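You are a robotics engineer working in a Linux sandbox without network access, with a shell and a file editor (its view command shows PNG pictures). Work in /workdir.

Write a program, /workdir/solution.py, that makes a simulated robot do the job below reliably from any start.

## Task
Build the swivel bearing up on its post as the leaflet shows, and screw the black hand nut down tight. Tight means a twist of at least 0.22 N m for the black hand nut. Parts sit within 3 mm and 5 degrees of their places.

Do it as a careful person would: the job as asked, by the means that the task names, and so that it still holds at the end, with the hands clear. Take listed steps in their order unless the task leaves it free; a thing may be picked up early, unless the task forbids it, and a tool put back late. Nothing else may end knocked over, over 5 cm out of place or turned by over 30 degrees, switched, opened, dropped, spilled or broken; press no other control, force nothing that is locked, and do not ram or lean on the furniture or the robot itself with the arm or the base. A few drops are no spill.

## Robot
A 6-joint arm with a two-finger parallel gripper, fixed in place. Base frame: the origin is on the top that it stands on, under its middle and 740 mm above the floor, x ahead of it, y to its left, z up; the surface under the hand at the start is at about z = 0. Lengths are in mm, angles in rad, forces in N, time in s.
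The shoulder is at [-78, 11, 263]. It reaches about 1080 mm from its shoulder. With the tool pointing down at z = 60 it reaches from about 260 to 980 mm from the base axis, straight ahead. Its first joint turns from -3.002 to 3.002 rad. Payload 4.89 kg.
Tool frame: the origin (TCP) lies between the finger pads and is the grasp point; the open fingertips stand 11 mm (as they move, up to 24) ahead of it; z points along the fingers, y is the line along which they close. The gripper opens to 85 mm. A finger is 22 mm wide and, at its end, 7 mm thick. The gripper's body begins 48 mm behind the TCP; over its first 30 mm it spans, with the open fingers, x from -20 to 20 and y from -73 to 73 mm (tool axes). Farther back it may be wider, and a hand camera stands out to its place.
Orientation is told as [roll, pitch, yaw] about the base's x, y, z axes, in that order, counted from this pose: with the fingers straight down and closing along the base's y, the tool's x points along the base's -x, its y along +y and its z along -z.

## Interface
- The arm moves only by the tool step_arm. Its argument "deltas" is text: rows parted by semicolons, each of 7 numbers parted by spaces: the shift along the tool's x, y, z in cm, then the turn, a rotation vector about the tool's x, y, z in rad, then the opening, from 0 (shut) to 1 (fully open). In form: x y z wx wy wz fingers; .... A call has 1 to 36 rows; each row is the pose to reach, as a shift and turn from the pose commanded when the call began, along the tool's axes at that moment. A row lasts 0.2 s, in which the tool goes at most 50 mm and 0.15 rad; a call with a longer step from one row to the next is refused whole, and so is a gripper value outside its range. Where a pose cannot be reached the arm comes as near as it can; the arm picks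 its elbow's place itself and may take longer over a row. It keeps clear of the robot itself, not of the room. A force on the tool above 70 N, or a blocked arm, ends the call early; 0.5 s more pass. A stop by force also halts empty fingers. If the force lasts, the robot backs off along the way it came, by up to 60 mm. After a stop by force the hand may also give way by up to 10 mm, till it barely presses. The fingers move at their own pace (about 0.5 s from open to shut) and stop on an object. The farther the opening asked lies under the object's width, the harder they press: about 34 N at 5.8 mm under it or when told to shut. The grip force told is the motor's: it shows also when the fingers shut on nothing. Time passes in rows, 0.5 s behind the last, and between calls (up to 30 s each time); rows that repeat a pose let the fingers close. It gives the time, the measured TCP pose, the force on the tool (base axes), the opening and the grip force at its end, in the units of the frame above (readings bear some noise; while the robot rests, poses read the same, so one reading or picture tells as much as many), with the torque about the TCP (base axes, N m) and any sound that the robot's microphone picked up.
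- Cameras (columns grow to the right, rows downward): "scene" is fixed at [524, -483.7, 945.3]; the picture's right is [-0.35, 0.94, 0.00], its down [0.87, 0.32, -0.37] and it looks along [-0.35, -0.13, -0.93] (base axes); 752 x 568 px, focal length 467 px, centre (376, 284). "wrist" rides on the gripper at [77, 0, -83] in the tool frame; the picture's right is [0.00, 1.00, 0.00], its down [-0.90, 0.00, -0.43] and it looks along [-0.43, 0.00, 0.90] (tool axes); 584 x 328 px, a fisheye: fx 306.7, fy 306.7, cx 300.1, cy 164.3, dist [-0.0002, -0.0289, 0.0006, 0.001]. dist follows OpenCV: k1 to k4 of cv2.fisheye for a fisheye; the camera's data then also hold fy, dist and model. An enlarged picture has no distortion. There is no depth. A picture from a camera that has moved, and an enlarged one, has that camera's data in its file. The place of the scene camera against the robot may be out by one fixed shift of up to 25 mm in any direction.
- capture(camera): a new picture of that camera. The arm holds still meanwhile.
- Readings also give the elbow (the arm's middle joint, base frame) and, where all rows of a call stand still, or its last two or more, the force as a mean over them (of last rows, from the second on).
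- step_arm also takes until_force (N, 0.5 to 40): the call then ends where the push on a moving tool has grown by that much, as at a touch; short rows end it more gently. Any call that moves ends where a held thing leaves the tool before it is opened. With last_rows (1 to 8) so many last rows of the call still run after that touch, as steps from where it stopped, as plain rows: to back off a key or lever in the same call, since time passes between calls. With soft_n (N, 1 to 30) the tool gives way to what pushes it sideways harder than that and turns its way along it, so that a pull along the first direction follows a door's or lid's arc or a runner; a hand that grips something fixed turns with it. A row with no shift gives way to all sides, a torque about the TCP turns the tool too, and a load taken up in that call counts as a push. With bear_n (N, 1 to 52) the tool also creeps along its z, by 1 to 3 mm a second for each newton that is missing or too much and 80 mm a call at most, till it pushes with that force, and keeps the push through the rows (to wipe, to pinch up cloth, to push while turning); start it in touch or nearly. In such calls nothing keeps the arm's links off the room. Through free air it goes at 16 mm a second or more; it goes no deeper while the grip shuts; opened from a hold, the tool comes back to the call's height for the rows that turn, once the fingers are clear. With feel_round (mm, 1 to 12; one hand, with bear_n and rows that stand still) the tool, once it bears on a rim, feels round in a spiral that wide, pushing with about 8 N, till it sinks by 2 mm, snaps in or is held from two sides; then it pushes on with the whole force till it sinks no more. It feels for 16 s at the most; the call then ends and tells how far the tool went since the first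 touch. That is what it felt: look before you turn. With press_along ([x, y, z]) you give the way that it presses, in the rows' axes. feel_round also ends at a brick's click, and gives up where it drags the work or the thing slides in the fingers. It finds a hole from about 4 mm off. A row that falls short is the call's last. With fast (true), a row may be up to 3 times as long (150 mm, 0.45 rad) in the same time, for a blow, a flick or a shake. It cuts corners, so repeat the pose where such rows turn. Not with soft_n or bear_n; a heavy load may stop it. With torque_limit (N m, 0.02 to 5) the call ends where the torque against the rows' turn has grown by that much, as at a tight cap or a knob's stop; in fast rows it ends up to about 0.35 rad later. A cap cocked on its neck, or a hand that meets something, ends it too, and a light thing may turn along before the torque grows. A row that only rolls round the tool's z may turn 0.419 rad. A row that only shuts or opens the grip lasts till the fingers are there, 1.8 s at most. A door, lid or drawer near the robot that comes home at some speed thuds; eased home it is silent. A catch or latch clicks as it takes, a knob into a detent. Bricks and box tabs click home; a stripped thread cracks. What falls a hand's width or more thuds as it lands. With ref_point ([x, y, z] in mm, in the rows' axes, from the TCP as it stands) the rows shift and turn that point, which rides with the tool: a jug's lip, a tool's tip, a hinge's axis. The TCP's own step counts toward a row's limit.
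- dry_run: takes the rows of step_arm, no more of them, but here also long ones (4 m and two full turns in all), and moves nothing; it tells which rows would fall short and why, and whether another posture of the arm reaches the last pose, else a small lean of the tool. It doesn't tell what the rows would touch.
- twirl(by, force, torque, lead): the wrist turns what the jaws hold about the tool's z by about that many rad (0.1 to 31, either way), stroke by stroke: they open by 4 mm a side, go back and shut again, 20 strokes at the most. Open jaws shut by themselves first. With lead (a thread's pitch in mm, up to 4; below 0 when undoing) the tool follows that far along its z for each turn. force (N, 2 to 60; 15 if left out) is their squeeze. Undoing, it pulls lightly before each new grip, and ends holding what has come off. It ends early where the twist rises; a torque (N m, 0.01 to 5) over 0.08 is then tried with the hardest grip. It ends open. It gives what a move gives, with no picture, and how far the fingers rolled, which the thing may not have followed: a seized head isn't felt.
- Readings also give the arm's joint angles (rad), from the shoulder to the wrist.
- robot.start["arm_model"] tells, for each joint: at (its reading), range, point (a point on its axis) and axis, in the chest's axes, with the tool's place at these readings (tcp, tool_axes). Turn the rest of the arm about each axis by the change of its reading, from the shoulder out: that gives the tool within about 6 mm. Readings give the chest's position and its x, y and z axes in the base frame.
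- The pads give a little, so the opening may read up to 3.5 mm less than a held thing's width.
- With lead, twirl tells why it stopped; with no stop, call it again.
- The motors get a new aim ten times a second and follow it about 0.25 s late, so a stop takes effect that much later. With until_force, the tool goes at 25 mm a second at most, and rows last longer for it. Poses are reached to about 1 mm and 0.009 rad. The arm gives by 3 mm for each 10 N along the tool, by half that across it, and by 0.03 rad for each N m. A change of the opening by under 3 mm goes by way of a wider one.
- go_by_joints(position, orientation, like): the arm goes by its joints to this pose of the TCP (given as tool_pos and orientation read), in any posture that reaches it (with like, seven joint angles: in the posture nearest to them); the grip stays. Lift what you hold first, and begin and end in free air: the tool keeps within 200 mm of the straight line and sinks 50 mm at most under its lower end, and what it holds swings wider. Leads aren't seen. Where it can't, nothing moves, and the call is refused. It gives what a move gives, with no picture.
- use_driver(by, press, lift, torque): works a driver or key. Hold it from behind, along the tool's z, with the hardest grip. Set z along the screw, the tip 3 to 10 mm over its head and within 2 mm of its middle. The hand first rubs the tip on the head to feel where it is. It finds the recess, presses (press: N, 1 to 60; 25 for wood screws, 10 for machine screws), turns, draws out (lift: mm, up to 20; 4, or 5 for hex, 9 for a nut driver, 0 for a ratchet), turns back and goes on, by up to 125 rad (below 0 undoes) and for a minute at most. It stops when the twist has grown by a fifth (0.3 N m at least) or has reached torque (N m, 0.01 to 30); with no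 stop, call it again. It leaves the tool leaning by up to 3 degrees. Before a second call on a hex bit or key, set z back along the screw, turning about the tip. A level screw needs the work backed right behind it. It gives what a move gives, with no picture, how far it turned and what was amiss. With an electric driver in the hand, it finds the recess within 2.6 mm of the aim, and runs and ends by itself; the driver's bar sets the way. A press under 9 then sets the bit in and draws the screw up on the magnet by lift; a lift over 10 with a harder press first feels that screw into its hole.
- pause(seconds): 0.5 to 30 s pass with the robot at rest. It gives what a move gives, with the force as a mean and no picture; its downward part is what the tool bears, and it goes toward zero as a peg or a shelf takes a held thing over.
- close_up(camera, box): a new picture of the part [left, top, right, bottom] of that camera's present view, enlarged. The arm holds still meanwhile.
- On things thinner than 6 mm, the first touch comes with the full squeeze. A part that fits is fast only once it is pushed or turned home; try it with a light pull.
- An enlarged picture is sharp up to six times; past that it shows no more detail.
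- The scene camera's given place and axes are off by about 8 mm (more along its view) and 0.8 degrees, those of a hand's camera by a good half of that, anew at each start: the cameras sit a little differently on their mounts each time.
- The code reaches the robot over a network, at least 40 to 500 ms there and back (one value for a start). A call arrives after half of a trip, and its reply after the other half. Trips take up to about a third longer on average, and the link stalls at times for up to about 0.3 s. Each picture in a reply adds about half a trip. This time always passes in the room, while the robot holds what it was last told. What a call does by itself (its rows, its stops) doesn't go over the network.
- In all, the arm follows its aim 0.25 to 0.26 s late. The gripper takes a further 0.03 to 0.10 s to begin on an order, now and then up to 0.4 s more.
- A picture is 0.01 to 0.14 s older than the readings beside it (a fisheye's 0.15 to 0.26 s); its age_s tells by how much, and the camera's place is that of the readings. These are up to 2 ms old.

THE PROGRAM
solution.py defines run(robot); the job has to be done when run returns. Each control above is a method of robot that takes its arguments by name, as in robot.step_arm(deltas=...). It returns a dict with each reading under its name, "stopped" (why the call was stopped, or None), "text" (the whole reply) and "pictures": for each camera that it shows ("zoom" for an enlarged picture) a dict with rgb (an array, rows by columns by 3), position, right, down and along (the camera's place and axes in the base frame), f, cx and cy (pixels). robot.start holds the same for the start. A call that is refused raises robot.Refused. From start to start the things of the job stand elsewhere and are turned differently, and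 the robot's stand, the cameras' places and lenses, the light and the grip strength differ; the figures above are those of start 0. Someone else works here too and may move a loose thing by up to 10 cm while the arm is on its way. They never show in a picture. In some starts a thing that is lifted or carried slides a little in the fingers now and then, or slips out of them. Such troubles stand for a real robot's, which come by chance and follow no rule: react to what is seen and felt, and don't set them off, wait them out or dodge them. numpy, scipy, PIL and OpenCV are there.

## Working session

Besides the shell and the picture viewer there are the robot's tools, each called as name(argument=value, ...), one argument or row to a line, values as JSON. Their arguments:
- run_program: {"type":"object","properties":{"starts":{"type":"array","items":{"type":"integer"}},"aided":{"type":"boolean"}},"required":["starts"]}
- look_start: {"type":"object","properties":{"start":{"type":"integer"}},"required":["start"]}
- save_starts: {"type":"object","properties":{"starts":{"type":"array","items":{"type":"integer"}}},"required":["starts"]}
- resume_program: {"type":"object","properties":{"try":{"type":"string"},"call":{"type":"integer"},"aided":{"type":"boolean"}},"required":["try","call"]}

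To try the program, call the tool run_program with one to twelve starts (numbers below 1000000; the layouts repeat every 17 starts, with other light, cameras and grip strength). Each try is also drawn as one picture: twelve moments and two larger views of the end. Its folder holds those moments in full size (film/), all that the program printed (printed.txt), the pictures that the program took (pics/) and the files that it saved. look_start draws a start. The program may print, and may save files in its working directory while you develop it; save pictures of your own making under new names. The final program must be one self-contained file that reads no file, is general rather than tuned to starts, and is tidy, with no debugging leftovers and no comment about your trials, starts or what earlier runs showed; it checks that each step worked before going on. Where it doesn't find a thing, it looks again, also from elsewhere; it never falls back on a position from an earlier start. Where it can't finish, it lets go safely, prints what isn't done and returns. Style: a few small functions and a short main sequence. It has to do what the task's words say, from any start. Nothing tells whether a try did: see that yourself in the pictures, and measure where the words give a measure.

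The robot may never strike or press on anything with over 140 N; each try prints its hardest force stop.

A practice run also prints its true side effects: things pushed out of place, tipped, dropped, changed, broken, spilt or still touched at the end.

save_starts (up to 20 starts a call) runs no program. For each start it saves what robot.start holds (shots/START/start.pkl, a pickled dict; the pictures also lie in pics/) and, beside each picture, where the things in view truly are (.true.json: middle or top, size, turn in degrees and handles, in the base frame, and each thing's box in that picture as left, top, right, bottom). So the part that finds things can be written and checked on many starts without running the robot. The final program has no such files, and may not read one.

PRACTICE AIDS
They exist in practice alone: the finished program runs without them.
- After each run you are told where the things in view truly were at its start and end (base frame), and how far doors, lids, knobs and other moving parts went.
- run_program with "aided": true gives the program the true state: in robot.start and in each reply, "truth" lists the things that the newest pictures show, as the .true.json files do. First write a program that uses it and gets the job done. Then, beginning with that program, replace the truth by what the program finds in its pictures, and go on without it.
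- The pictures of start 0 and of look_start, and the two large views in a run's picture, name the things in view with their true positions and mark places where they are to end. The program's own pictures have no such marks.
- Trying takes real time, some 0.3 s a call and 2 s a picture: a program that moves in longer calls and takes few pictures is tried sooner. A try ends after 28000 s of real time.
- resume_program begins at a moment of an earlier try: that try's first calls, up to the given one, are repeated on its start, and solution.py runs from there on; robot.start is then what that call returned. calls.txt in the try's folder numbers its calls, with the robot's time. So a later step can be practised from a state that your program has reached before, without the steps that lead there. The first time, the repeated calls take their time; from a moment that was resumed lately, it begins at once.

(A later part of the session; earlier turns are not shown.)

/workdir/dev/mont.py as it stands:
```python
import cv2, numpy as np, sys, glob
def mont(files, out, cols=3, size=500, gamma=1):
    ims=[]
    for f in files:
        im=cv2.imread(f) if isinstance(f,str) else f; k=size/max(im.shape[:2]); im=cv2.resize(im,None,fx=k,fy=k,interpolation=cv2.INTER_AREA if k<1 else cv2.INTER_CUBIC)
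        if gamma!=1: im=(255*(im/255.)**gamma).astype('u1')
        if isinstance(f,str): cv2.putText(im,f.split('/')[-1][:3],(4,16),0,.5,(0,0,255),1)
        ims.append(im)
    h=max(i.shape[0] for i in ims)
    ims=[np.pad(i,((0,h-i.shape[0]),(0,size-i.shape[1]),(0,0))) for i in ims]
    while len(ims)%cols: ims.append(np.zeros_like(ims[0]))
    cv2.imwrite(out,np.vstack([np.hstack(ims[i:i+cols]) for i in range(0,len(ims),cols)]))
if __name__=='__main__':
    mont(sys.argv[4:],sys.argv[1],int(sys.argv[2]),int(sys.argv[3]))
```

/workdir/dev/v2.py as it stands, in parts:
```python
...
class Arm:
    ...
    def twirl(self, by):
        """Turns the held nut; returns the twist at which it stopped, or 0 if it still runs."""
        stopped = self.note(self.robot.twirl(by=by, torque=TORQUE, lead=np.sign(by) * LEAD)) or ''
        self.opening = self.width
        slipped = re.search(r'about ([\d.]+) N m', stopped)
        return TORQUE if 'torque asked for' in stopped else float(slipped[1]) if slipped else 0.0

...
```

```bash
cd /workdir/src; cat d_arm.py f_look.py g_handle.py
```

```text
# ----------------------------------------------------------------- the arm

DOWN = np.diag([-1.0, 1.0, -1.0])
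SHOULDER = np.array([60.0, 0.0, 263.0])
LOWEST = np.array([-2.9, -1.6, 0.15, -1.1, 0.45, -3.0])
HIGHEST = np.array([2.9, 1.9, 2.82, 4.7, 2.7, 3.0])
SIGHT = unit(np.array([-0.28, 0.0, 0.96]))  # a line of sight clear of the fingers, in the tool's axes


def skeleton(q):
    """The elbow, the three wrist joints and the tool's pose at these joint angles."""
    out, side = turn(Z * q[0]).T[:2]
    elbow = SHOULDER + 7 * side + 425 * (np.sin(q[1]) * out + np.cos(q[1]) * Z)
    first = elbow + 392 * (np.sin(q[1] + q[2]) * out + np.cos(q[1] + q[2]) * Z)
    pitch = q[1] + q[2] - q[3]
    link = np.cos(pitch) * out - np.sin(pitch) * Z
    second = first + 127 * side
    third = second + 100 * link
    z = np.cos(q[4]) * side - np.sin(q[4]) * np.cross(link, side)
    x = -np.cos(q[5]) * link - np.sin(q[5]) * np.cross(z, link)
    return elbow, first, second, third, Pose(third + 242 * z, np.column_stack([x, np.cross(z, x), z]))


def joints_for(pose):
    """The joint angles for a tool pose in the working posture, or None if it is out of reach."""
    z, x = pose.axis, pose.R[:, 0]
    third = pose.p - 242 * z - SHOULDER
    if norm(third[:2]) < 170:
        return None
    swing = np.arctan2(third[1], third[0]) - np.arcsin(134 / norm(third[:2]))
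    out, side = turn(Z * swing).T[:2]
    pitch = np.arctan2(-z @ out, -z[2])
    link = np.cos(pitch) * out - np.sin(pitch) * Z
    first = third - 100 * link
    cos = ((first @ out) ** 2 + first[2] ** 2 - 425 ** 2 - 392 ** 2) / (2 * 425 * 392)
    bend = np.arccos(np.clip(cos, -1, 1))
    lift = np.arctan2(first @ out, first[2]) - np.arctan2(392 * np.sin(bend), 425 + 392 * cos)
    q = np.array([swing, lift, bend, lift + bend - pitch, angle(z, side),
                  np.arctan2(-x @ np.cross(z, link), -x @ link)])
    return q if (q > LOWEST).all() and (q < HIGHEST).all() else None


def joint_way(start, end):
    """Tool poses along which all joints turn evenly, without the first one."""
    poses = [skeleton(q)[-1] for q in np.linspace(start, end, 13)]
    most = max(max(norm(a.p - b.p) / 42, angle(a.R, b.R) / 0.13) for a, b in zip(poses, poses[1:]))
    return [skeleton(q)[-1] for q in np.linspace(start, end, int(12 * most) + 2)[1:]]


def fingertip(width):
    """How far the fingertips stand ahead of the TCP at this opening."""
    return 11 + 0.92 * (np.sqrt(57.15 ** 2 - (width / 2 - 4.6) ** 2) - 42.8)


@lru_cache(maxsize=None)
def hand_balls(width):
    """Balls (x, y, z, radius) that cover the hand and its camera, in the tool's frame."""
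    pad, tip = width / 2, fingertip(width)
    finger = [(pad, 0), (pad + 7, 0), (pad, 8), (pad, 18), (pad, 28), (pad, 37),
              (pad + 14, 7), (pad + 15, 20), (pad + 17, 33)]
    links = [(pad + 12, tip - 46), (pad + 22, tip - 56), (pad / 2 + 41, -62), (pad / 2 + 40, -84)]
    balls = [(x, s * y, tip - back, 0) for y, back in finger for x in (-11, 0, 11) for s in (-1, 1)]
    balls += [(x, s * y, z, 12) for y, z in links for x in (-9, 9) for s in (-1, 1)]
    balls += [(x, y, z, 13) for x in (-9, 0, 9) for y in (-36, -18, 0, 18, 36) for z in (-58, -76, -94)]
    balls += [(32 * np.cos(t), 32 * np.sin(t), -108, 9) for t in circle(10)]
    balls += [(-47, y, z, 15) for y in (-8, 8) for z in (-92, -110)]
    balls += [(0, 0, -135, 42), (0, 0, -165, 42), (0, 0, -200, 45), (84, 0, -100, 26), (55, 0, -120, 18)]
    return np.array(balls)


class Arm:
    def __init__(self, robot):
        self.robot, self.opening, self.correction, self.refused = robot, 85.0, Pose(), []
        self.note(robot.start)
        self.wrist = Picture(robot.start['pictures']['wrist'])
        self.mount = self.pose.inverse() @ self.wrist.given

    def note(self, reading):
        """Takes over a reply's readings; returns why the call stopped, if it did."""
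        self.pose = Pose(reading['tool_pos'], Rotation.from_euler('xyz', reading['orientation']).as_matrix() @ DOWN)
        self.joints = np.delete(reading['joint angles'], 2)
        self.width = reading['width']
        self.force = np.array(reading['ft_force'])  # dbg
        if reading['stopped']: say('  stop', reading['stopped'][:70], self.pose.p, self.force, self.width)  # dbg
        return reading['stopped']

    def rows(self, poses):
        rows, twist = [], np.zeros(3)
        for step in [self.pose.inverse() @ pose for pose in poses]:
            short = Rotation.from_matrix(step.R).as_rotvec()
            twist = min(short, short - 2 * np.pi * unit(short), key=lambda v: norm(v - twist))
            rows.append([*step.p / 10, *twist, self.opening / 85])
        return ';'.join(' '.join('%.5f' % value for value in row) for row in rows)

    def follow(self, poses, **options):
        for first in range(0, len(poses), 36):
            stopped = self.note(self.robot.step_arm(deltas=self.rows(poses[first:first + 36]), **options))
            if stopped:
                return stopped

    def move(self, goal):
        return self.follow(line(self.pose, goal) + [goal] * 2)

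    def creep(self, goal, force):
        """Moves slowly, and stops at a touch."""
        return self.follow(line(self.pose, goal, 4) + [goal], until_force=force)

    def feel_down(self):
        """Feels round until the held part's bore finds the post, and lets it sink."""
        self.follow([self.pose] * 5, bear_n=5, feel_round=4, press_along=(-Z @ self.pose.R).tolist())

    def holds(self, shape):
        return self.opening < shape.width and -5 < self.width - shape.width < 3

    def set_fingers(self, opening):
        self.opening = opening
        self.follow([self.pose] * 4)

    def twirl(self, by):
        """Turns the held nut; returns the twist at which it stopped, or 0 if it still runs."""
        stopped = self.note(self.robot.twirl(by=by, torque=TORQUE, lead=np.sign(by) * LEAD)) or ''
        self.opening = self.width
        slipped = re.search(r'about ([\d.]+) N m', stopped)
        return TORQUE if 'torque asked for' in stopped else float(slipped[1]) if slipped else 0.0

    def can_follow(self, poses):
        """Whether the robot itself finds this way in reach and clear of its own body."""
        try:
            text = self.robot.dry_run(deltas=self.rows(poses[::-1][::len(poses) // 36 + 1][::-1]))['text']
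        except self.robot.Refused:
            text = 'fall short'
        if 'fall short' in text:
            say('  dry', poses[-1].p, text[25:70])  # dbg
            self.refused = self.refused[-60:] + [poses[-1]]
        return 'fall short' not in text

    def was_refused(self, pose):
        return any(angle(pose.R, old.R) < 0.19 and norm(pose.p - old.p) < 12 for old in self.refused)

    def travel_cost(self, pose):
        q = joints_for(pose)
        return np.inf if q is None else np.abs(q - self.joints) @ [1, 1, 1, 0.5, 0.5, 0.5]

    def capture(self):
        return Picture(self.robot.capture(camera='wrist')['pictures']['wrist'], self.correction)

    def zoom(self, point, radius):
        self.wrist.camera = self.pose @ self.mount @ self.correction
        half = np.clip(radius / self.wrist.grain(point), 45, 150)
        middle = np.clip(self.wrist.pixel(point), half, np.array(self.wrist.rgb.shape[1::-1]) - half)
        box = [int(v) for v in (*(middle - half), *(middle + half))]
        return Picture(self.robot.close_up(camera='wrist', box=box)['pictures']['zoom'], self.correction)

    def unfold(self):
        """Lifts the hand over everything on the bench, in the working posture."""
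        q, wanted = self.joints, joints_for(self.pose)
        if wanted is not None and np.abs(q - wanted).max() < 0.2:
            self.move(self.pose + Z * max(0, 380 - self.pose.p[2]))
            return
        for swing in (q[0], 0.45):
            self.follow(joint_way(self.joints, [swing, -1.1, 0.95, -0.15, np.pi / 2, q[5]]))
        home = [0.45, -0.45, 1.9, 1.45, np.pi / 2, 0]
        goal = skeleton(home)[-1]
        self.note(self.robot.go_by_joints(
            position=goal.p.tolist(), orientation=Rotation.from_matrix(goal.R @ DOWN).as_euler('xyz').tolist(),
            like=np.insert(home, 2, 0).tolist()))


# ----------------------------------------------------------------- looking

TILES = [(250, -160, 0), (0, -170, 0), (-280, -160, 0), (-280, 70, 0), (0, 60, 0), (270, 60, 0)]
FAR_TILES = [(x, y, 0) for x in (-450, 450) for y in (-270, 0, 250)] + [(-150, -300, 0), (150, -300, 0)]


def go_to_first(arm, bench, options, load=None):
    """Goes to the first tool pose that can be reached, and returns its option, or None.

    Each option is a list of poses: the one to go to, then those that must be possible from there.
    """
    for poses in islice((poses for poses in options if not arm.was_refused(poses[-1])), 80):
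        way = bench.route(arm.pose, poses[0], arm.width if load else max(arm.width, arm.opening), load)
        if way and arm.can_follow(way + poses[1:]):
            if not arm.follow(way + [poses[0]] * 3) and norm(arm.pose.p - poses[0].p) < 10:
                return poses
            if load:
                return None


def aim(arm, bench, point, radius, distance, slant, unlike=(), aside=0.0, across=0 * X):
    """Points the camera at the place round a point: at about this slant, unlike earlier pictures.

    With aside, the place comes to lie that far to one side of the picture;
    with across, the picture's long side keeps near that direction.
    """
    sight = toward(unit(SIGHT + aside * Y))
    wanted = point + np.array([0 * X] + [turn(Z * t) @ X * radius * k for t in circle(6) for k in (0.3, 0.7)])
    views = []
    for lean in sorted({0.0, 0.25, 0.5, 0.75, 1.0, slant}):
        for bearing in circle(12 if lean else 1):
            ray = turn(Z * bearing) @ turn(Y * lean) @ Z
            eye = point + ray * distance
            cost = 4 * abs(lean - slant) - 12 * bench.in_sight(eye, wanted, np.clip(radius, 45, 90)).mean()
            cost += sum(4 * np.exp(-3 * angle(ray, unit(old.camera.p - point))) for old in unlike)
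            for roll in circle(12):
                R = toward(ray) @ turn(Z * roll) @ DOWN @ sight.T
                pose = Pose(eye - R @ arm.mount.p, R)
                alike = sum(np.exp(-angle(R @ arm.mount.R, old.camera.R)) for old in unlike)
                awkward = angle(pose.axis, -Z) + 2 * abs(R[:, 0] @ across) + 0.4 * arm.travel_cost(pose)
                views.append((cost + 4 * alike + awkward, pose))
    views = [pose for cost, pose in sorted(views, key=lambda view: view[0]) if np.isfinite(cost)]
    return go_to_first(arm, bench, ([pose] for pose in views if bench.room(pose, arm.opening).min() > 20))


def overview(arm, bench):
    """A picture of the whole board from above, and the board's pose in it."""
    scene = Picture(arm.robot.start['pictures']['scene'])
    score, board = find_board(scene, 400 * X, 700, circle(60), 10)
    places = [board.p] * bool(score > 0.1) + [turn(Z * bearing) @ X * 420 for bearing in (-0.4, -1.1, 0.4, 1.1)]
    for _ in range(6):
        place = places.pop(0) if places else 400 * X
        if aim(arm, bench, place, 300, 720, 0, across=board.R[:, 0]):
            picture = arm.capture()
            score, board = find_board(picture, place, 500, circle(90), 8)
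            if score < 0.6: say('wrist board', score, board.p)  # dbg
            if score > 0.5 and picture.shows(board([[-280, 0, 0], [280, 0, 0], [0, 200, 0]])).all():
                return picture, board
            places = [board.p] * bool(score > 0.2) + places
    raise Stuck('the board was not found')


def measure_post(arm, bench):
    """Measures the post from several sides, and with it how the camera sits on the hand."""
    pictures, slopes, misses = [], [], []
    middle = bench.post.pose.p
    for distance, aside in [(330, 0), (240, 0.6), (240, -0.6), (220, 0), (280, 0.5), (280, -0.5), (260, 0), (300, 0)]:
        if len(pictures) < 5 and aim(arm, bench, middle, 90, distance, 0.6, pictures, aside):
            picture = arm.zoom(middle, 90)
            seen = locate(picture, POST, middle, [np.eye(3)], 30)
            if not seen or seen.score < 0.35: say('post', seen and seen.score)  # dbg
            if seen:
                pictures.append(picture)
                R, ray = picture.camera.R, seen.pose.p - picture.camera.p
                slopes += [np.r_[n[:2], -n @ R, -np.cross(ray, n) @ R] for n in np.eye(3)]
                misses += list(seen.pose.p - middle)
    if len(pictures) < 3:
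        raise Stuck('the post was not found')
    slopes = np.array(slopes)
    change = np.linalg.solve(slopes.T @ slopes + np.diag([0.01] * 5 + [1e4] * 3), slopes.T @ misses)
    for picture in pictures:
        picture.camera = picture.camera @ Pose(change[2:5], turn(change[5:]))
    bench.post = refine(pictures, Thing(POST, Pose(middle + [*change[:2], 0])), UPRIGHT, calibrate=True)
    arm.correction = pictures[0].given.inverse() @ pictures[0].camera
    say('POST', bench.post.score, bench.post.pose.p, arm.correction.p, np.degrees(Rotation.from_matrix(arm.correction.R).as_rotvec()))  # dbg


def map_bench(arm, bench):
    """Finds the board, the leaflet and the post."""
    picture, board = overview(arm, bench)
    yaw = np.arctan2(board.R[1, 0], board.R[0, 0])

    def fit_board():
        picture.camera = picture.given @ arm.correction
        bench.board = find_board(picture, board.p, 24, yaw + np.arange(-0.08, 0.08, 0.004), 2)[1]
        bench.leaflet = find_leaflet(picture, bench.board)
    fit_board()
    bench.post = Thing(POST, Pose(bench.board([0, -35, POST.half])))
    measure_post(arm, bench)
    fit_board()
    bench.board += bench.post.pose.p - bench.board([0, -35, POST.half])


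def scan(arm, bench, place, wanted=None, close=False):
    """Lists the parts round a place anew, each time from elsewhere; returns the picture and the wanted part."""
    place, radius = place * (X + Y) + 15 * Z, 115 if close else 190
    unlike = [picture for at, picture in bench.views if norm(at - place) < 30][-3:]
    if not aim(arm, bench, place, 30 if close else radius, 2.6 * radius, 0.5, unlike):
        return None, None
    picture = arm.zoom(place, radius)
    bench.views.append((place, picture))
    eye, earlier, bench.loose = picture.camera.p, bench.loose, []
    spots = round_spots(picture, place, radius)
    shapes = dict.fromkeys(shape for shape, _ in STACK[len(bench.built):])
    seen = [identify(picture, spot, shapes, wanted) for spot in spots[bench.in_sight(eye, spots, 20)]]
    seen = [t for t in seen if t and bench.from_leaflet(on_level(eye, t.pose.p, 13)) > 0
            and norm((t.pose.p - bench.post.pose.p)[:2]) > 30]
    for thing in earlier:
        if any(norm(t.pose.p - thing.pose.p) < 26 for t in seen):
            thing.score *= 0.8
        elif norm(thing.pose.p - place) < 0.8 * radius and bench.in_sight(eye, thing.pose.p[None], 10)[0]:
            thing.score *= 0.4
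    bench.relist(earlier + seen)
    return picture, best([t for t in seen if t.shape is wanted and norm(t.pose.p - place) < 150], 0.3)


def find(arm, bench, shape, near):
    """A loose part of this shape and the close picture that shows it, or None."""
    places = [near] + sorted(bench.board(TILES + FAR_TILES), key=lambda place: norm(place - near)) * 2
    while places:
        listed = best([t for t in bench.loose if t.shape is shape], 0)
        if not listed:
            scan(arm, bench, places.pop(0), shape)
            continue
        picture, thing = scan(arm, bench, listed.pose.p, shape, close=True)
        if thing:
            bench.loose = [t for t in bench.loose if norm(t.pose.p - thing.pose.p) > 26]
            return bench.laid(thing, picture.camera.p), picture
        say('  not there', shape.name, listed.pose.p, listed.score)  # dbg
        bench.loose = [t for t in bench.loose if t is not listed]
        places = [listed.pose.p] * bool(listed.score > 0.16) + places[:-1]


def seen_on_post(bench, picture, shape, height):
    """The part as this picture shows it on the post, in its place or above it, or None."""
    def unhidden(points):
        return bench.in_sight(picture.camera.p, points, 2)
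    found = []
    for z in np.arange(height, POST_TOP + shape.half + 12, 14):
        thing = locate(picture, shape, bench.on_post(z), leanings(shape, 0.25), 10, keep=unhidden)
        if thing and looks_like(picture, shape, thing.pose):
            ray, miss = thing.pose.p - picture.camera.p, (bench.on_post(z) - thing.pose.p)[:2]
            thing.pose += ray * np.clip(miss @ ray[:2] / (ray[:2] @ ray[:2]), -0.05, 0.05)
            on_axis = norm((bench.on_post(z) - thing.pose.p)[:2]) < 7
            if on_axis and shape.foot(thing.pose) > height - shape.half - 6:
                found.append(thing)
    return best(found, 0.53)


def look_at_post(arm, bench, shape, height):
    """Looks for the part on the post from up to three sides; returns it and the picture, or None."""
    pictures, found, middle = [], None, bench.on_post((height + POST_TOP) / 2)
    for slant in (0.75, 0.5, 0.75):
        if aim(arm, bench, middle, 45, 240, slant, pictures):
            pictures.append(arm.zoom(middle, 85))
            seen = seen_on_post(bench, pictures[-1], shape, height)
            say('  on post', *([seen.score, seen.pose.p - bench.on_post(height), np.degrees(angle(seen.pose.axis, Z))] if seen else [None]))  # dbg
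            found = (seen, pictures[-1]) if seen else found
            if seen and seated(seen, height):
                break
    return found


def seated(thing, height):
    return thing.pose.p[2] < height + 3 and norm(thing.pose.axis[:2]) < 0.09


# ---------------------------------------------------------------- handling

STEEPEST = 1.3  # the most that the hand may lean while it holds a part upright


@lru_cache(maxsize=None)
def grips(shape, pitch):
    """Places for the TCP in the part's frame when the hand leans so against it, and how poor each hold is."""
    R, tip = turn(Y * pitch) @ DOWN, fingertip(shape.width)
    length = np.ptp(shape.band[:, 2])
    balls, places, costs = hand_balls(shape.width + 3), [], []
    for side, depth in product((0, -4, 4, -7, 7), np.arange(-21, 16, 1.0 if length < 10 else 3.0)):
        tool = Pose(shape.band.mean(0) - R @ [side, 0, tip - depth], R)
        x, _, z = tool.local(shape.band).T
        hold = np.mean((abs(x) < 9.5) & (z < tip) & (z > tip - 34)) * length / min(length, 24)
        free = (Thing(shape, Pose()).distance(tool(balls[:, :3])) - balls[:, 3]).min() > 0.9
        if free and hold > 0.35:
            places.append(tool.p)
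            costs.append(4 * max(1 - hold, 0) + (1.0 if shape is NUT else 0.08) * abs(side) + 0.02 * abs(depth))
    return np.reshape(places, (-1, 3)), np.array(costs)


def stances(arm, thing):
    """Ways for the hand to stand to a part, the simplest first: (cost, the part's pose, pitch)."""
    shape, found = thing.shape, []
    axis = thing.pose.axis if norm(thing.pose.axis[:2]) > 0.06 else Z * np.sign(thing.pose.axis[2])
    for sign, roll, pitch in product((1,) if shape.sided else (1, -1), circle(24), circle(32) - np.pi):
        part = Pose(thing.pose.p, toward(sign * axis) @ turn(Z * roll))
        tool = part @ Pose(R=turn(Y * pitch) @ DOWN)
        tilt = angle(tool.axis, -Z)
        if tilt < 1.2:
            later = abs(pitch) if abs(pitch) < STEEPEST else abs(abs(pitch) - np.pi / 2)
            detours = 2 * (abs(pitch) > STEEPEST) + (shape is NUT and abs(pitch) > 0.1)
            edge_on = max(0, 0.6 - abs(unit(tool(arm.mount.p) - part.p) @ part.axis))
            found.append((4 * detours + later + 0.6 * tilt + 1.5 * (later ** 2 + tilt ** 2) + 2.5 * edge_on
                          + 0.3 * arm.travel_cost(tool), part, pitch))
    return sorted((stance for stance in found if np.isfinite(stance[0])), key=lambda stance: stance[0])


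def best_grasp(bench, shape, part, pitch):
    """The best grasp in this stance that has room: (cost, [the poses before and at it], opening)."""
    places, costs = grips(shape, pitch)
    tool, shifts = part @ Pose(R=turn(Y * pitch) @ DOWN), places @ part.R.T
    if len(places) and bench.room(tool + shifts[costs.argmin()], shape.width)[1] > -15:
        shut = bench.room(tool, shape.width, shifts=shifts)
        for spare, penalty in ((28, 0), (18, 0.4), (8, 1.5)):
            fingers, bulk = np.minimum(shut, bench.room(tool, min(shape.width + spare, 85), shifts=shifts))
            cramped = 0.8 * np.maximum(1.2 - fingers, 0) + 0.1 * np.maximum(20 - bulk, 0)
            total = np.where((fingers > 0.4) & (bulk > 2), costs + penalty + cramped, np.inf)
            grasp, opening = tool + shifts[total.argmin()], shape.width + min(spare, 18)
            ways = np.array([lift * Z - back * tool.axis for lift in (0, 12) for back in range(0, 80, 10)])
            if np.isfinite(total.min()) and bench.room(grasp, opening, shifts=ways).min() > 0.4:
                yield total.min(), [grasp + -70 * tool.axis, grasp], opening


def grasps(arm, bench, thing):
    """Ways to take a part, the best first; the fingers' opening is set for each."""
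    queue = []
    for least, part, pitch in stances(arm, thing) + [(np.inf, None, None)]:
        while queue and queue[0][0] < least + 0.7:
            _, poses, arm.opening = queue.pop(0)
            if not arm.was_refused(poses[-1]):
                yield poses
        if part:
            queue += [(least + cost, *rest) for cost, *rest in best_grasp(bench, thing.shape, part, pitch)]
            queue.sort(key=lambda option: option[0])


def close_in(arm, bench, thing, picture):
    """Stands before a part and measures it again; returns it and the pose to grip it, or None."""
    shape = thing.shape
    for _ in range(3):
        if not go_to_first(arm, bench, grasps(arm, bench, thing)):
            say('  no grasp')  # dbg
            break
        near = arm.zoom(thing.pose.p, 60)
        guesses = search(near, shape, thing.pose.p, leanings(shape), 20) + [thing]
        seen = likeliest(near, fits([near], guesses), POST_TOP + 9)
        if not seen or seen.score < 0.35:
            say('  gone', seen and seen.score)  # dbg
            break
        both = likeliest(near, fits([picture, near], guesses + [seen]), POST_TOP + 9)
        thing = bench.laid(both if both and rate(near, shape, both.pose) > 0.8 * seen.score else seen, near.camera.p)
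        tell(arm, '  near', thing, seen)  # dbg
        for before, grasp in grasps(arm, bench, thing):
            if norm(before.p - arm.pose.p) > 25 or angle(before.R, arm.pose.R) > 0.3:
                break
            if arm.can_follow(line(arm.pose, before) + [grasp]):
                arm.move(before)
                return thing, grasp
        picture = near
    return thing, None


def pick(arm, bench, thing, picture):
    """Grips a part and lifts it; returns it in the tool's frame, or None."""
    thing, grasp = close_in(arm, bench, thing, picture)
    if grasp:
        shape = thing.shape
        arm.move(arm.pose + -3 * grasp.axis if arm.creep(grasp, 6) else grasp)
        if norm(arm.pose.p - grasp.p) < 7:
            opening = arm.opening
            arm.set_fingers(shape.width - 9)
            say('  grip', arm.width, arm.pose.p - grasp.p, 'tilt', angle(grasp.axis, -Z), 'pitch', angle(grasp.axis, -thing.pose.axis), arm.force)  # dbg
            if arm.holds(shape):
                load = Thing(shape, arm.pose.inverse() @ thing.pose)
                threaded = norm((thing.pose.p - bench.post.pose.p)[:2]) < 10
                up = arm.pose + (12 + threaded * (POST_TOP - shape.foot(thing.pose))) * Z
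                arm.follow(line(arm.pose, up, 6) + line(up, up + -60 * up.axis, 20))
                return load
            arm.set_fingers(opening)
        arm.move(grasp + -70 * grasp.axis)
    bench.relist(bench.loose + [Thing(thing.shape, thing.pose, 0.25)])


def look_in_hand(arm, load):
    """The held part as it lies in the fingers now."""
    def off_pads(points):
        x, y, _ = arm.pose.local(points).T
        return (abs(y) < arm.width / 2 - 2) | (x > 14)
    guess = arm.pose @ load.pose
    picture = arm.zoom(guess.p, 50)
    seen = locate(picture, load.shape, guess.p, guess.R @ leanings(load.shape, 0.7), 15, keep=off_pads)
    if seen: tell(arm, '  hand', seen, Thing(load.shape, guess))  # dbg
    else: say('  hand: not seen')  # dbg
    return Thing(load.shape, arm.pose.inverse() @ seen.pose) if seen else load


def holding(arm, load, place, lean=0.0):
    """Tool poses that hold the part at a place, upright or leaning so much, the nearest first."""
    axis = load.pose.axis * (1 if load.shape.sided or load.pose.axis[2] < 0 else -1)
    axes = [turn(Z * yaw) @ toward(axis).T @ turn(Y * lean) for yaw in circle(24)]
    poses = [Pose(place - R @ load.pose.p, R) for R in axes if -R[2, 2] > np.cos(STEEPEST)]
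    return sorted(poses, key=arm.travel_cost)


def free_depth(bench, tool, width, most):
    """How far the hand can go down from this pose, and open there."""
    depths = np.linspace(0, most, int(most) + 2)
    free = np.min([bench.room(tool, w, shifts=-np.outer(depths, Z)) for w in (width, width + 12)], (0, 1)) > 1
    return depths[max(np.cumprod(free).sum() - 1, 0)]


def let_go(arm, load, away):
    arm.set_fingers(load.shape.width + 12)
    arm.move(arm.pose + away)


def set_down(arm, bench, load):
    """Puts the held part on a free place, upright or else on its side, to be taken anew."""
    shape = load.shape
    places = bench.board([(x, y, z) for x in range(-240, 241, 40)
                          for y, z in ((-70, 0), (0, 0), (70, 0), (-190, -MAT))])
    free = [p for p in places if bench.distance(p + 30 * Z + grid(50, 10)).min() > 17]
    free.sort(key=lambda p: norm(p - arm.pose.p) + 3 * max(0, 480 - norm(p)))

    def options():
        for lean, place in product((0, 1.57, -1.57, 1.9, -1.9), free[:8]):
            depth = 70 - (shape.drums[0][0] if lean else shape.half)
            for tool in holding(arm, load, place + 70 * Z, lean):
                if free_depth(bench, tool, shape.width, depth) > depth - 5:
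                    yield [tool, tool + -depth * Z]
    poses = go_to_first(arm, bench, options(), load)
    say('  set down', poses and poses[1].p)  # dbg
    if arm.holds(shape):
        depth = arm.pose.p[2] - poses[1].p[2] + 15 if poses else free_depth(bench, arm.pose, shape.width, 300)
        arm.creep(arm.pose + -depth * Z, 4)
        bench.relist(bench.loose + [Thing(shape, arm.pose @ load.pose, 0.5)])
        let_go(arm, load, 5 * Z - 70 * arm.pose.axis)
```

```bash
cd /workdir/dev; python3 -c "
from mont import mont
mont(['/workdir/runs/035_start1025/pics/%s_zoom.png'%n for n in (238,242,245,254,263,266,269,281,284,287,297,355)],'/tmp/m.png',4,400)
"
```

```text
(no output)
```

View /tmp/m.png

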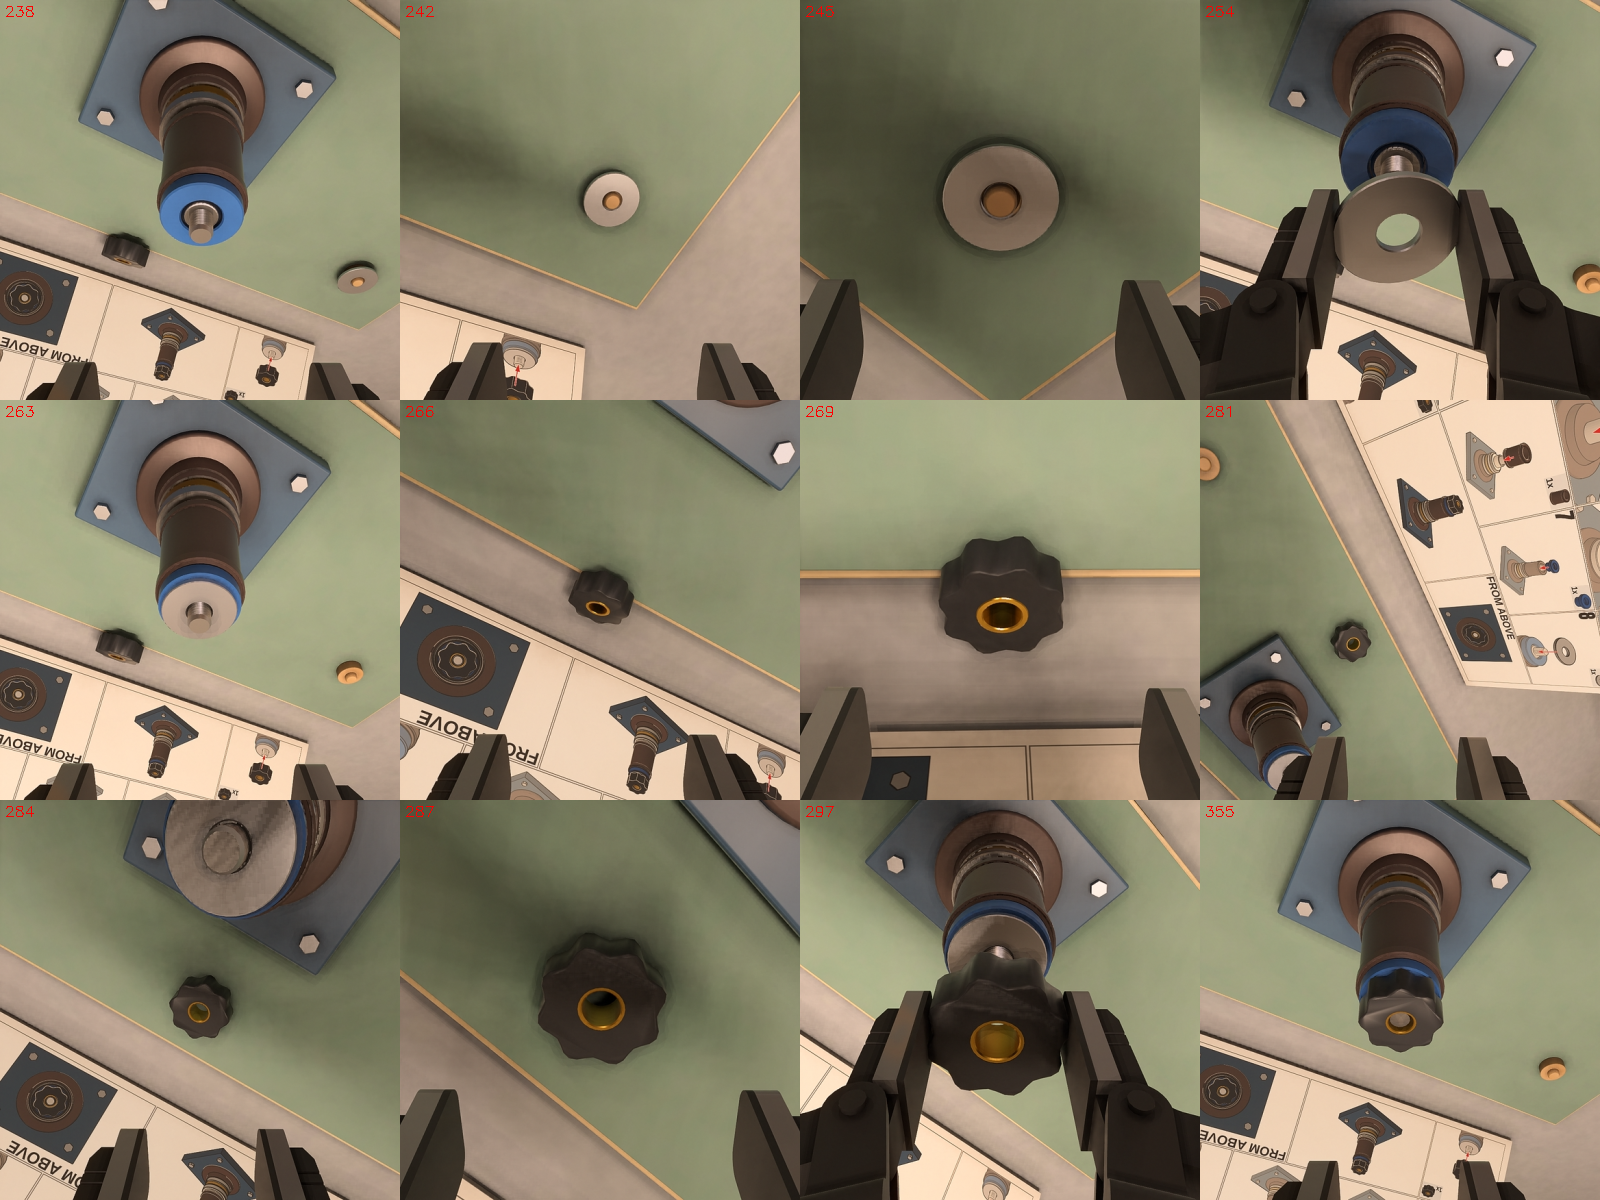

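```bash
cd /workdir/dev; python3 -c "
from mont import mont
mont(['/workdir/runs/035_start1025/pics/%s_zoom.png'%n for n in (297,319,339,355)],'/tmp/m.png',2,700)
"; cat /workdir/src/z_debug.py; cat /workdir/src/build.sh; grep -h twirl /workdir/runs/035_start1026/calls.txt; ls /workdir/runs/035_start1025/film; cat /workdir/src/b_parts.py
```

```text
import pickle, time
LOG = []; TRUE = {}; OUT = []
def fmt(a):
    return ' '.join('%.2f' % x if isinstance(x, (float, np.floating)) else '[' + ' '.join('%.2f' % v if np.abs(x).max() <= 1.01 else '%.1f' % v for v in x) + ']' if isinstance(x, np.ndarray) else str(x) for x in a)
def say(*a):
    OUT.append('%d %s' % (len(LOG), fmt(a)))
    open('notes.txt', 'w').write('\n'.join(OUT) + '\n')
def tell(arm, label, thing, other=None):
    word = {RACE: 'race', CAGE: 'cage', WHITE: 'white', HUB: 'hub', BLUE: 'blue', WASHER: 'washer', NUT: 'nut'}[thing.shape]
    true = sorted((t for t in TRUE.get('now') or [] if word in t['name']), key=lambda t: norm(thing.pose.p - t['centre']))
    say(label, thing.score, thing.pose.p, 'lean %.0f' % np.degrees(angle(thing.pose.axis, Z)),
        *(['err', thing.pose.p - true[0]['centre'], 'true lean', true[0]['tilt']] if true else []),
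        *(['vs', other.score, other.pose.p - thing.pose.p, '%.1f' % np.degrees(angle(thing.pose.axis, other.pose.axis))] if other else []))
class Spy:
    def __init__(self, robot): self.robot = robot; self.start = robot.start; self.Refused = robot.Refused; self.calls = 0
    def __getattr__(self, name):
        def call(**k):
            r = getattr(self.robot, name)(**k); self.calls += 1
            if r.get('truth'): TRUE['now'] = r['truth']['things'] if isinstance(r['truth'], dict) else r['truth']
            if 't' in r: TRUE['t'] = r['t']
            if name == 'twirl': say('   rolled', r.get('fingers rolled'), r.get('strokes'), r['stopped'], np.array(r['wrist_torque']))
            for l in r['text'].split('\n'):
                if 'sound' in l or 'heard' in l: say('  SOUND', l)
            return r
        return call
_run = run
_zoom = Arm.zoom
def _logged(self, point, radius):
    p = _zoom(self, point, radius); LOG.append(dict(point=point, radius=radius, tool=(self.pose.p, self.pose.R), corr=(self.correction.p, self.correction.R), width=self.width, truth=TRUE.get('now'), call=self.robot.calls)); return p
Arm.zoom = _logged
_map = map_bench
def map_bench(arm, bench):
    _map(arm, bench)
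    pickle.dump(dict(board=(bench.board.p, bench.board.R), leaflet=(bench.leaflet.p, bench.leaflet.R), post=bench.post.pose.p), open('bench.pkl', 'wb'))
def run(robot):
    spy = Spy(robot)
    try: _run(spy)
    finally:
        pickle.dump(LOG, open('log.pkl', 'wb')); print('cpu %.0f' % time.process_time(), 'calls', spy.calls, 'pics', len(LOG), 't', TRUE.get('t'))

INJECT = None
RNG = np.random.default_rng(int(time.time()))
if INJECT == 'offset':
    _hand = look_in_hand
    def look_in_hand(arm, load):
        t = _hand(arm, load); off = turn(Z * RNG.uniform(0, 6.3)) @ X * RNG.uniform(1.8, 3.0); say('  inject', off)
        TRUE['off'] = off
        return t
    _on = Bench.on_post
    def on_post(self, height):
        import sys
        return _on(self, height) + (TRUE.get('off', 0) if sys._getframe(1).f_code.co_name in ('slide_on', 'screw_on', 'centre_over_post') else 0)
    Bench.on_post = on_post

if INJECT == 'drop':
    _go = go_to_first
    DROPPED = set()
    def go_to_first(arm, bench, options, load=None):
        key = len(bench.built)
        if not load or key in DROPPED: return _go(arm, bench, options, load)
        DROPPED.add(key)
        if RNG.random() < (0.5 if key < 3 else 0.0): return _go(arm, bench, options, load)
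        follow = arm.follow
        def slip(poses, **k):
            n = int(RNG.integers(0, len(poses) - 1)); follow(poses[:n + 1])
            keep = arm.opening; arm.opening = load.shape.width + 6
            follow([arm.pose] * 3); arm.opening = keep; follow([arm.pose] * 3)
            say('  DROP', load.shape.name, arm.pose.p); return 'dropped'
        arm.follow = slip
        try: return _go(arm, bench, options, load)
        finally: del arm.follow

if INJECT == 'undo':
    _tw = Arm.twirl
    def _twirl(self, by):
        if not TRUE.get('once'): TRUE['once'] = 1; _tw(self, 10); return 0.6
        return _tw(self, by)
    Arm.twirl = _twirl
#!/bin/bash
cd /workdir/src
if [ "$1" = final ]; then cat [a-y]_*.py | grep -v '# dbg$' | sed -e :a -e '/^\n*$/{$d;N;ba' -e '}' > ../solution.py; else cat [a-z]_*.py > ../solution.py; fi
python -m py_compile ../solution.py && wc -l ../solution.py
224 659.6 s twirl
225 726.9 s twirl
00_0s.png
01_26s.png
02_74s.png
03_176s.png
04_228s.png
05_288s.png
06_371s.png
07_465s.png
08_576s.png
09_884s.png
10_1173s.png
11_1570s.png
# --------------------------------------------------------------- the parts

class Shape:
    """A round part, with its origin at half its height.

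    outline: the (radius, height) corners of its section.
    drums: (radius, low, high) cylinders that enclose it.
    band: the cylinder on which it is gripped.
    sided: whether it matters which end is up. lobes: their depth on its rim.
    """

    def __init__(self, name, height, outline, drums, band=(0, 0, 0), sided=False, lobes=0.0):
        self.name, self.sided, self.lobes = name, sided, lobes
        self.half = height / 2
        self.outline = np.array(outline, float) - [0, self.half]
        self.drums = [(r, low - self.half, high - self.half) for r, low, high in drums]
        self.width, self.band = 2 * band[0], np.outer(np.linspace(*band[1:], 25) - self.half, Z)
        self.size, self.bore = norm(self.outline).max() + lobes, self.outline[:, 0].min()
        solid = np.zeros((1600, 500), np.uint8)
        cv2.fillPoly(solid, [np.int32(np.round((self.outline + [0, 100]) * 8))], 1)
        self.solid = cv2.erode(solid, np.ones((3, 3)))

    def unhidden(self, points, eye):
        depths = np.r_[0.5, 1, 1.6, 2.4, 3.4, np.arange(5, 60, 2.5), np.arange(60, 140, 6)]
        way = points[:, None] + unit(eye - points)[:, None] * depths[:, None]
        rows = np.clip((way[..., 2] + 100) * 8 + 0.5, 0, 1599).astype(int)
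        columns = np.clip(norm(way[..., :2]) * 8 + 0.5, 0, 499).astype(int)
        return ~self.solid[rows, columns].any(1)

    @lru_cache(maxsize=None)
    def aspect(self, degrees, distance):
        """Edge points, their directions and face points as seen from the side of +x."""
        eye = turn(Y * np.radians(degrees)) @ Z * distance
        points, directions, faces = [], [], []
        for (r, z), (r2, z2) in zip(self.outline, np.roll(self.outline, -1, 0)):
            out = spokes(int(4.2 * r) + 1)
            if r > 0:
                points.append(r * out + z * Z)
                directions.append(np.cross(Z, out))
            if np.hypot(r2 - r, z2 - z) > 3:
                faces.append(out[::3] * (r + r2) / 2 + Z * (z + z2) / 2)
            if abs(r2 - r) < 0.3 and z2 - z > 2 and eye[0] > r + 1:
                for side in (-1, 1):
                    flank = turn(Z * side * np.arccos(r / eye[0])) @ X * r
                    points.append(flank + np.outer(np.arange(z + 0.7, z2, 1.2), Z))
                    directions.append(0 * points[-1] + Z)
        points, directions, faces = map(np.vstack, (points, directions, faces))
        seen = self.unhidden(points, eye)
        return points[seen], directions[seen], faces[self.unhidden(faces, eye)]

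    def seen_from(self, eye, pose):
        """Edge points, their normals across the line of sight, and face points."""
        own = pose.local(eye)
        distance = 1.2 ** round(np.log(norm(own)) / np.log(1.2))
        aspect = self.aspect(2 * round(np.degrees(angle(unit(own), Z)) / 2), distance)
        spin = turn(Z * np.arctan2(own[1], own[0]))
        points, directions, faces = (a @ spin.T for a in aspect)
        if self.lobes:
            out = unit(points * (X + Y)) * (norm(points[:, :2]) > 15)[:, None]
            phase = 8 * np.arctan2(points[:, 1:2], points[:, :1])
            points = points + self.lobes * np.cos(phase) * out
            directions = directions - 0.42 * self.lobes * np.sin(phase) * out * (directions[:, 2:] == 0)
        points = pose(points)
        return points, unit(np.cross(eye - points, directions @ pose.R.T)), pose(faces)

    def foot(self, pose):
        """The height of its lowest point."""
        rise, spread = pose.axis[2], norm(pose.axis[:2])
        return pose.p[2] + min(min(low * rise, high * rise) - r * spread for r, low, high in self.drums)


POST = Shape('post', 136,
             [(0, 13.8), (40.1, 13.8), (40.3, 15.9), (27.9, 20.7), (26, 30), (9.95, 29.6), (9.9, 118.2),
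              (8.7, 121.1), (5.85, 120), (5.95, 132.9), (4.9, 135), (0, 135)],
             [(40, 0, 21), (28, 0, 30), (10, 0, 122), (6, 0, 136)], sided=True)
RACE = Shape('steel race', 8,
             [(10.4, 0.6), (25, 0.6), (25, 7.1), (24.1, 8), (11.2, 8), (10.4, 7.1)],
             [(25, 0, 8)], (25, 0, 8))
CAGE = Shape('brass ball cage', 9,
             [(10.4, 1.3), (23.9, 1.3), (23.9, 7.8), (23.4, 8.4), (10.8, 8.4), (10.4, 7.8)],
             [(24, 0, 9)], (24, 1, 8))
WHITE = Shape('white lower bush', 20,
              [(10.4, 0.5), (21, 0.6), (21, 2.9), (14, 3.7), (14, 19), (13.2, 20), (11.1, 20), (10.4, 19.1)],
              [(21, 0, 5.5), (14, 0, 20)], (14, 5, 20), sided=True)
HUB = Shape('brown hub', 56,
            [(14.3, 1.2), (15.4, 0), (20.4, 0), (22.35, 0.8), (22.35, 5.8), (21, 6.2), (21, 49.8),
             (22.35, 50.2), (22.35, 55.2), (20.4, 56), (15.4, 56), (14.3, 54.8)],
            [(22.3, 0, 56)], (22.3, 0, 56))
BLUE = Shape('blue upper bush', 24,
             [(10.4, 0.8), (14, 0.8), (14, 16), (21, 17), (21, 23.3), (20.1, 24), (11.1, 24), (10.4, 23.4)],
             [(14, 0, 16), (21, 16, 24)], (21, 16, 24), sided=True)
WASHER = Shape('washer', 3,
               [(6.5, 0.3), (19, 0.3), (19, 2.6), (18.6, 3), (6.9, 3), (6.5, 2.6)],
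               [(19, 0, 3)], (19, -1.5, 3))
NUT = Shape('black hand nut', 16,
            [(6.2, 0), (19.2, 0), (19.2, 15.5), (8.1, 15.9), (6.2, 15.9)],
            [(20, 0, 16)], (20, 4, 16), lobes=1.2)

# The leaflet's order, and the height of each part's middle in its place.
STACK = [(RACE, 45), (CAGE, 53.5), (RACE, 62), (WHITE, 76), (HUB, 97.5), (BLUE, 121.5),
         (WASHER, 135), (NUT, 144.5)]


class Thing:
    def __init__(self, shape, pose, score=1.0):
        self.shape, self.pose, self.score = shape, pose, score

    def distance(self, points):
        own = self.pose.local(points)
        return np.min([drum_distance(own, *drum) for drum in self.shape.drums], 0)
```

View /tmp/m.png

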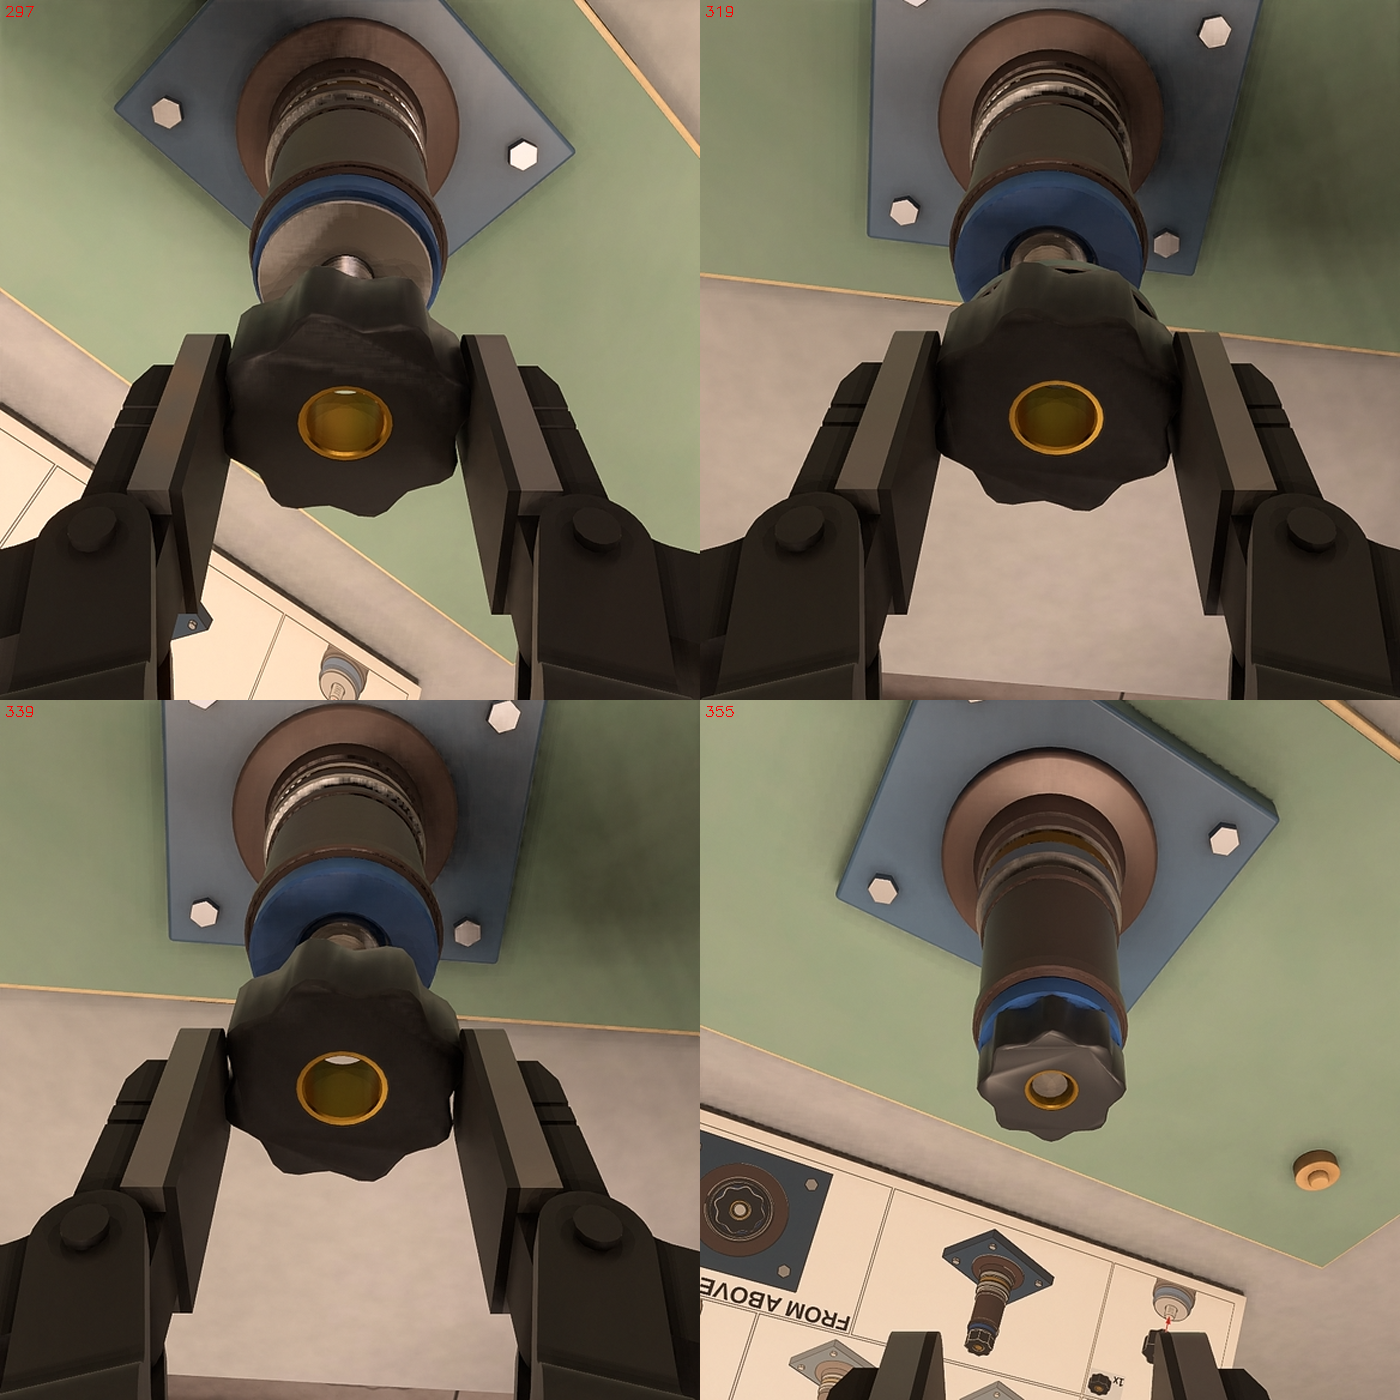

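```bash
cd /workdir; cat > solution.py <<'E'
import numpy as np
def show(r, label):
    tr = r.get('truth'); tr = tr['things'] if isinstance(tr, dict) else tr or []
    print(label, r['t'], r['tool_pos'], r['orientation'], r['width'], r['ft_force'], r['stopped'])
    for t in tr:
        if any(w in t['name'] for w in ('nut', 'washer', 'post')): print('   ', t['name'], t['centre'], t.get('tilt'), t.get('turn'))
def run(robot):
    show(robot.start, 'start'); print(robot.start['text'][:900])
    show(robot.close_up(camera='wrist', box=[200,100,400,300]), 'pic')
    for i in range(3):
        r = robot.twirl(by=20, torque=0.6, lead=1.75)
        print(r['text'][:700] if i == 0 else '')
        show(r, 'twirl')
        show(robot.close_up(camera='wrist', box=[200,100,400,300]), 'pic')
E
grep -n "LEAD\|TIGHT\|TORQUE\|POST_TOP" src/a_geometry.py
```

```text
16:MAT, PLATE, POST_TOP, STAND_TOP = 11.0, 25.0, 147.0, 20.0  # heights over the table
17:LEAD = 1.75  # the thread's pitch
18:TORQUE, TIGHT = 0.6, 0.45  # N m: peak twists asked for and accepted; the steady twist is about half
```

resume_program(
  try="035_start1025",
  call=264,
  aided=true,
)

```text
start 1025: the program crashed; ended at 699 s after 1 calls; force stops 0; side effects: none; picture: runs/036_start1025/film.png
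truly, at the start (base frame, mm): steel bearing race middle [665.0, -172.0, 15.0], turned -75.0 degrees; brass ball cage middle [205.0, -162.0, 16.0], turned 86.0 degrees; steel bearing race middle [494.0, -233.0, 15.0], turned -31.0 degrees; white lower bush middle [185.0, -89.0, 10.0], turned -169.0 degrees; brown swivel hub middle [376.0, -93.0, 33.0], turned -152.0 degrees; blue upper bush middle [93.0, -332.0, 23.0], turned -118.0 degrees; wide top washer middle [590.0, -295.0, 22.0], turned 0.0 degrees; black hand nut middle [384.0, -375.0, 17.0], turned -112.0 degrees; swivel post middle [370.0, -210.0, 79.0], turned -180.0 degrees; swivel job board middle [370.0, -245.0, 13.0], turned -180.0 degrees; swivel leaflet middle [445.0, -524.0, 133.0], turned -179.0 degrees
truly, at the end (base frame, mm): steel bearing race middle [370.0, -210.0, 62.0], turned -108.0 degrees; brass ball cage middle [370.0, -210.0, 54.0], turned 108.0 degrees; steel bearing race middle [370.0, -210.0, 45.0], turned -38.0 degrees; white lower bush middle [185.0, -89.0, 10.0], turned -169.0 degrees; brown swivel hub middle [376.0, -93.0, 33.0], turned -152.0 degrees; blue upper bush middle [93.0, -332.0, 23.0], turned -118.0 degrees; wide top washer middle [590.0, -295.0, 22.0], turned 0.0 degrees; black hand nut middle [384.0, -375.0, 17.0], turned -112.0 degrees; swivel post middle [370.0, -210.0, 79.0], turned -180.0 degrees; swivel job board middle [370.0, -245.0, 13.0], turned -180.0 degrees; swivel leaflet middle [445.0, -524.0, 133.0], turned -179.0 degrees
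start 698.8 [410.3, -181.9, 254.3] [0.117, 0.258, -0.977] 30.7 [0.0, 0.9, 1.0] None
    wide top washer [590.0, -295.0, 22.0] 0 None
    black hand nut [384.0, -375.0, 17.0] 34 None
    swivel post [370.0, -210.0, 79.0] 0 None
t: 698.8
tool_pos: [410.3, -181.9, 254.3]
orientation: [0.117, 0.258, -0.977]
ft_force: [0.0, 0.9, 1.0]
mean force: [0.08, -0.1, -0.15]
wrist_torque: [0.01, -0.02, 0.02]
width: 30.7
grasp_force: 0.1
joint angles: [-0.913, -0.072, 0.0, 2.105, 1.785, 1.438, 0.063]
elbow: [48.8, 25.0, 689.4]
joints allow a turn about the tool's z of: [2.967, -2.967]
chest position: [-0.1, 0.1, 263.1]
chest axes: [[1.0, 0.0, 0.0], [0.0, 1.0, 0.0], [0.0, 0.0, 1.0]]
Traceback (most recent call last):
  File "solution.py", line 9, in run
    show(robot.close_up(camera='wrist', box=[200,100,400,300]), 'pic')
    ~~~~^^^^^^^^^^^^^^^^^^^^^^^^^^^^^^^^^^^^^^^^^^^^^^^^^^^^^^^^^^^^^^
  File "solution.py", line 4, in show
    print(label, r['t'], r['tool_pos'], r['orientation'], r['width'], r['ft_force'], r['stopped'])
                 ~^^^^^
KeyError: 't'
```

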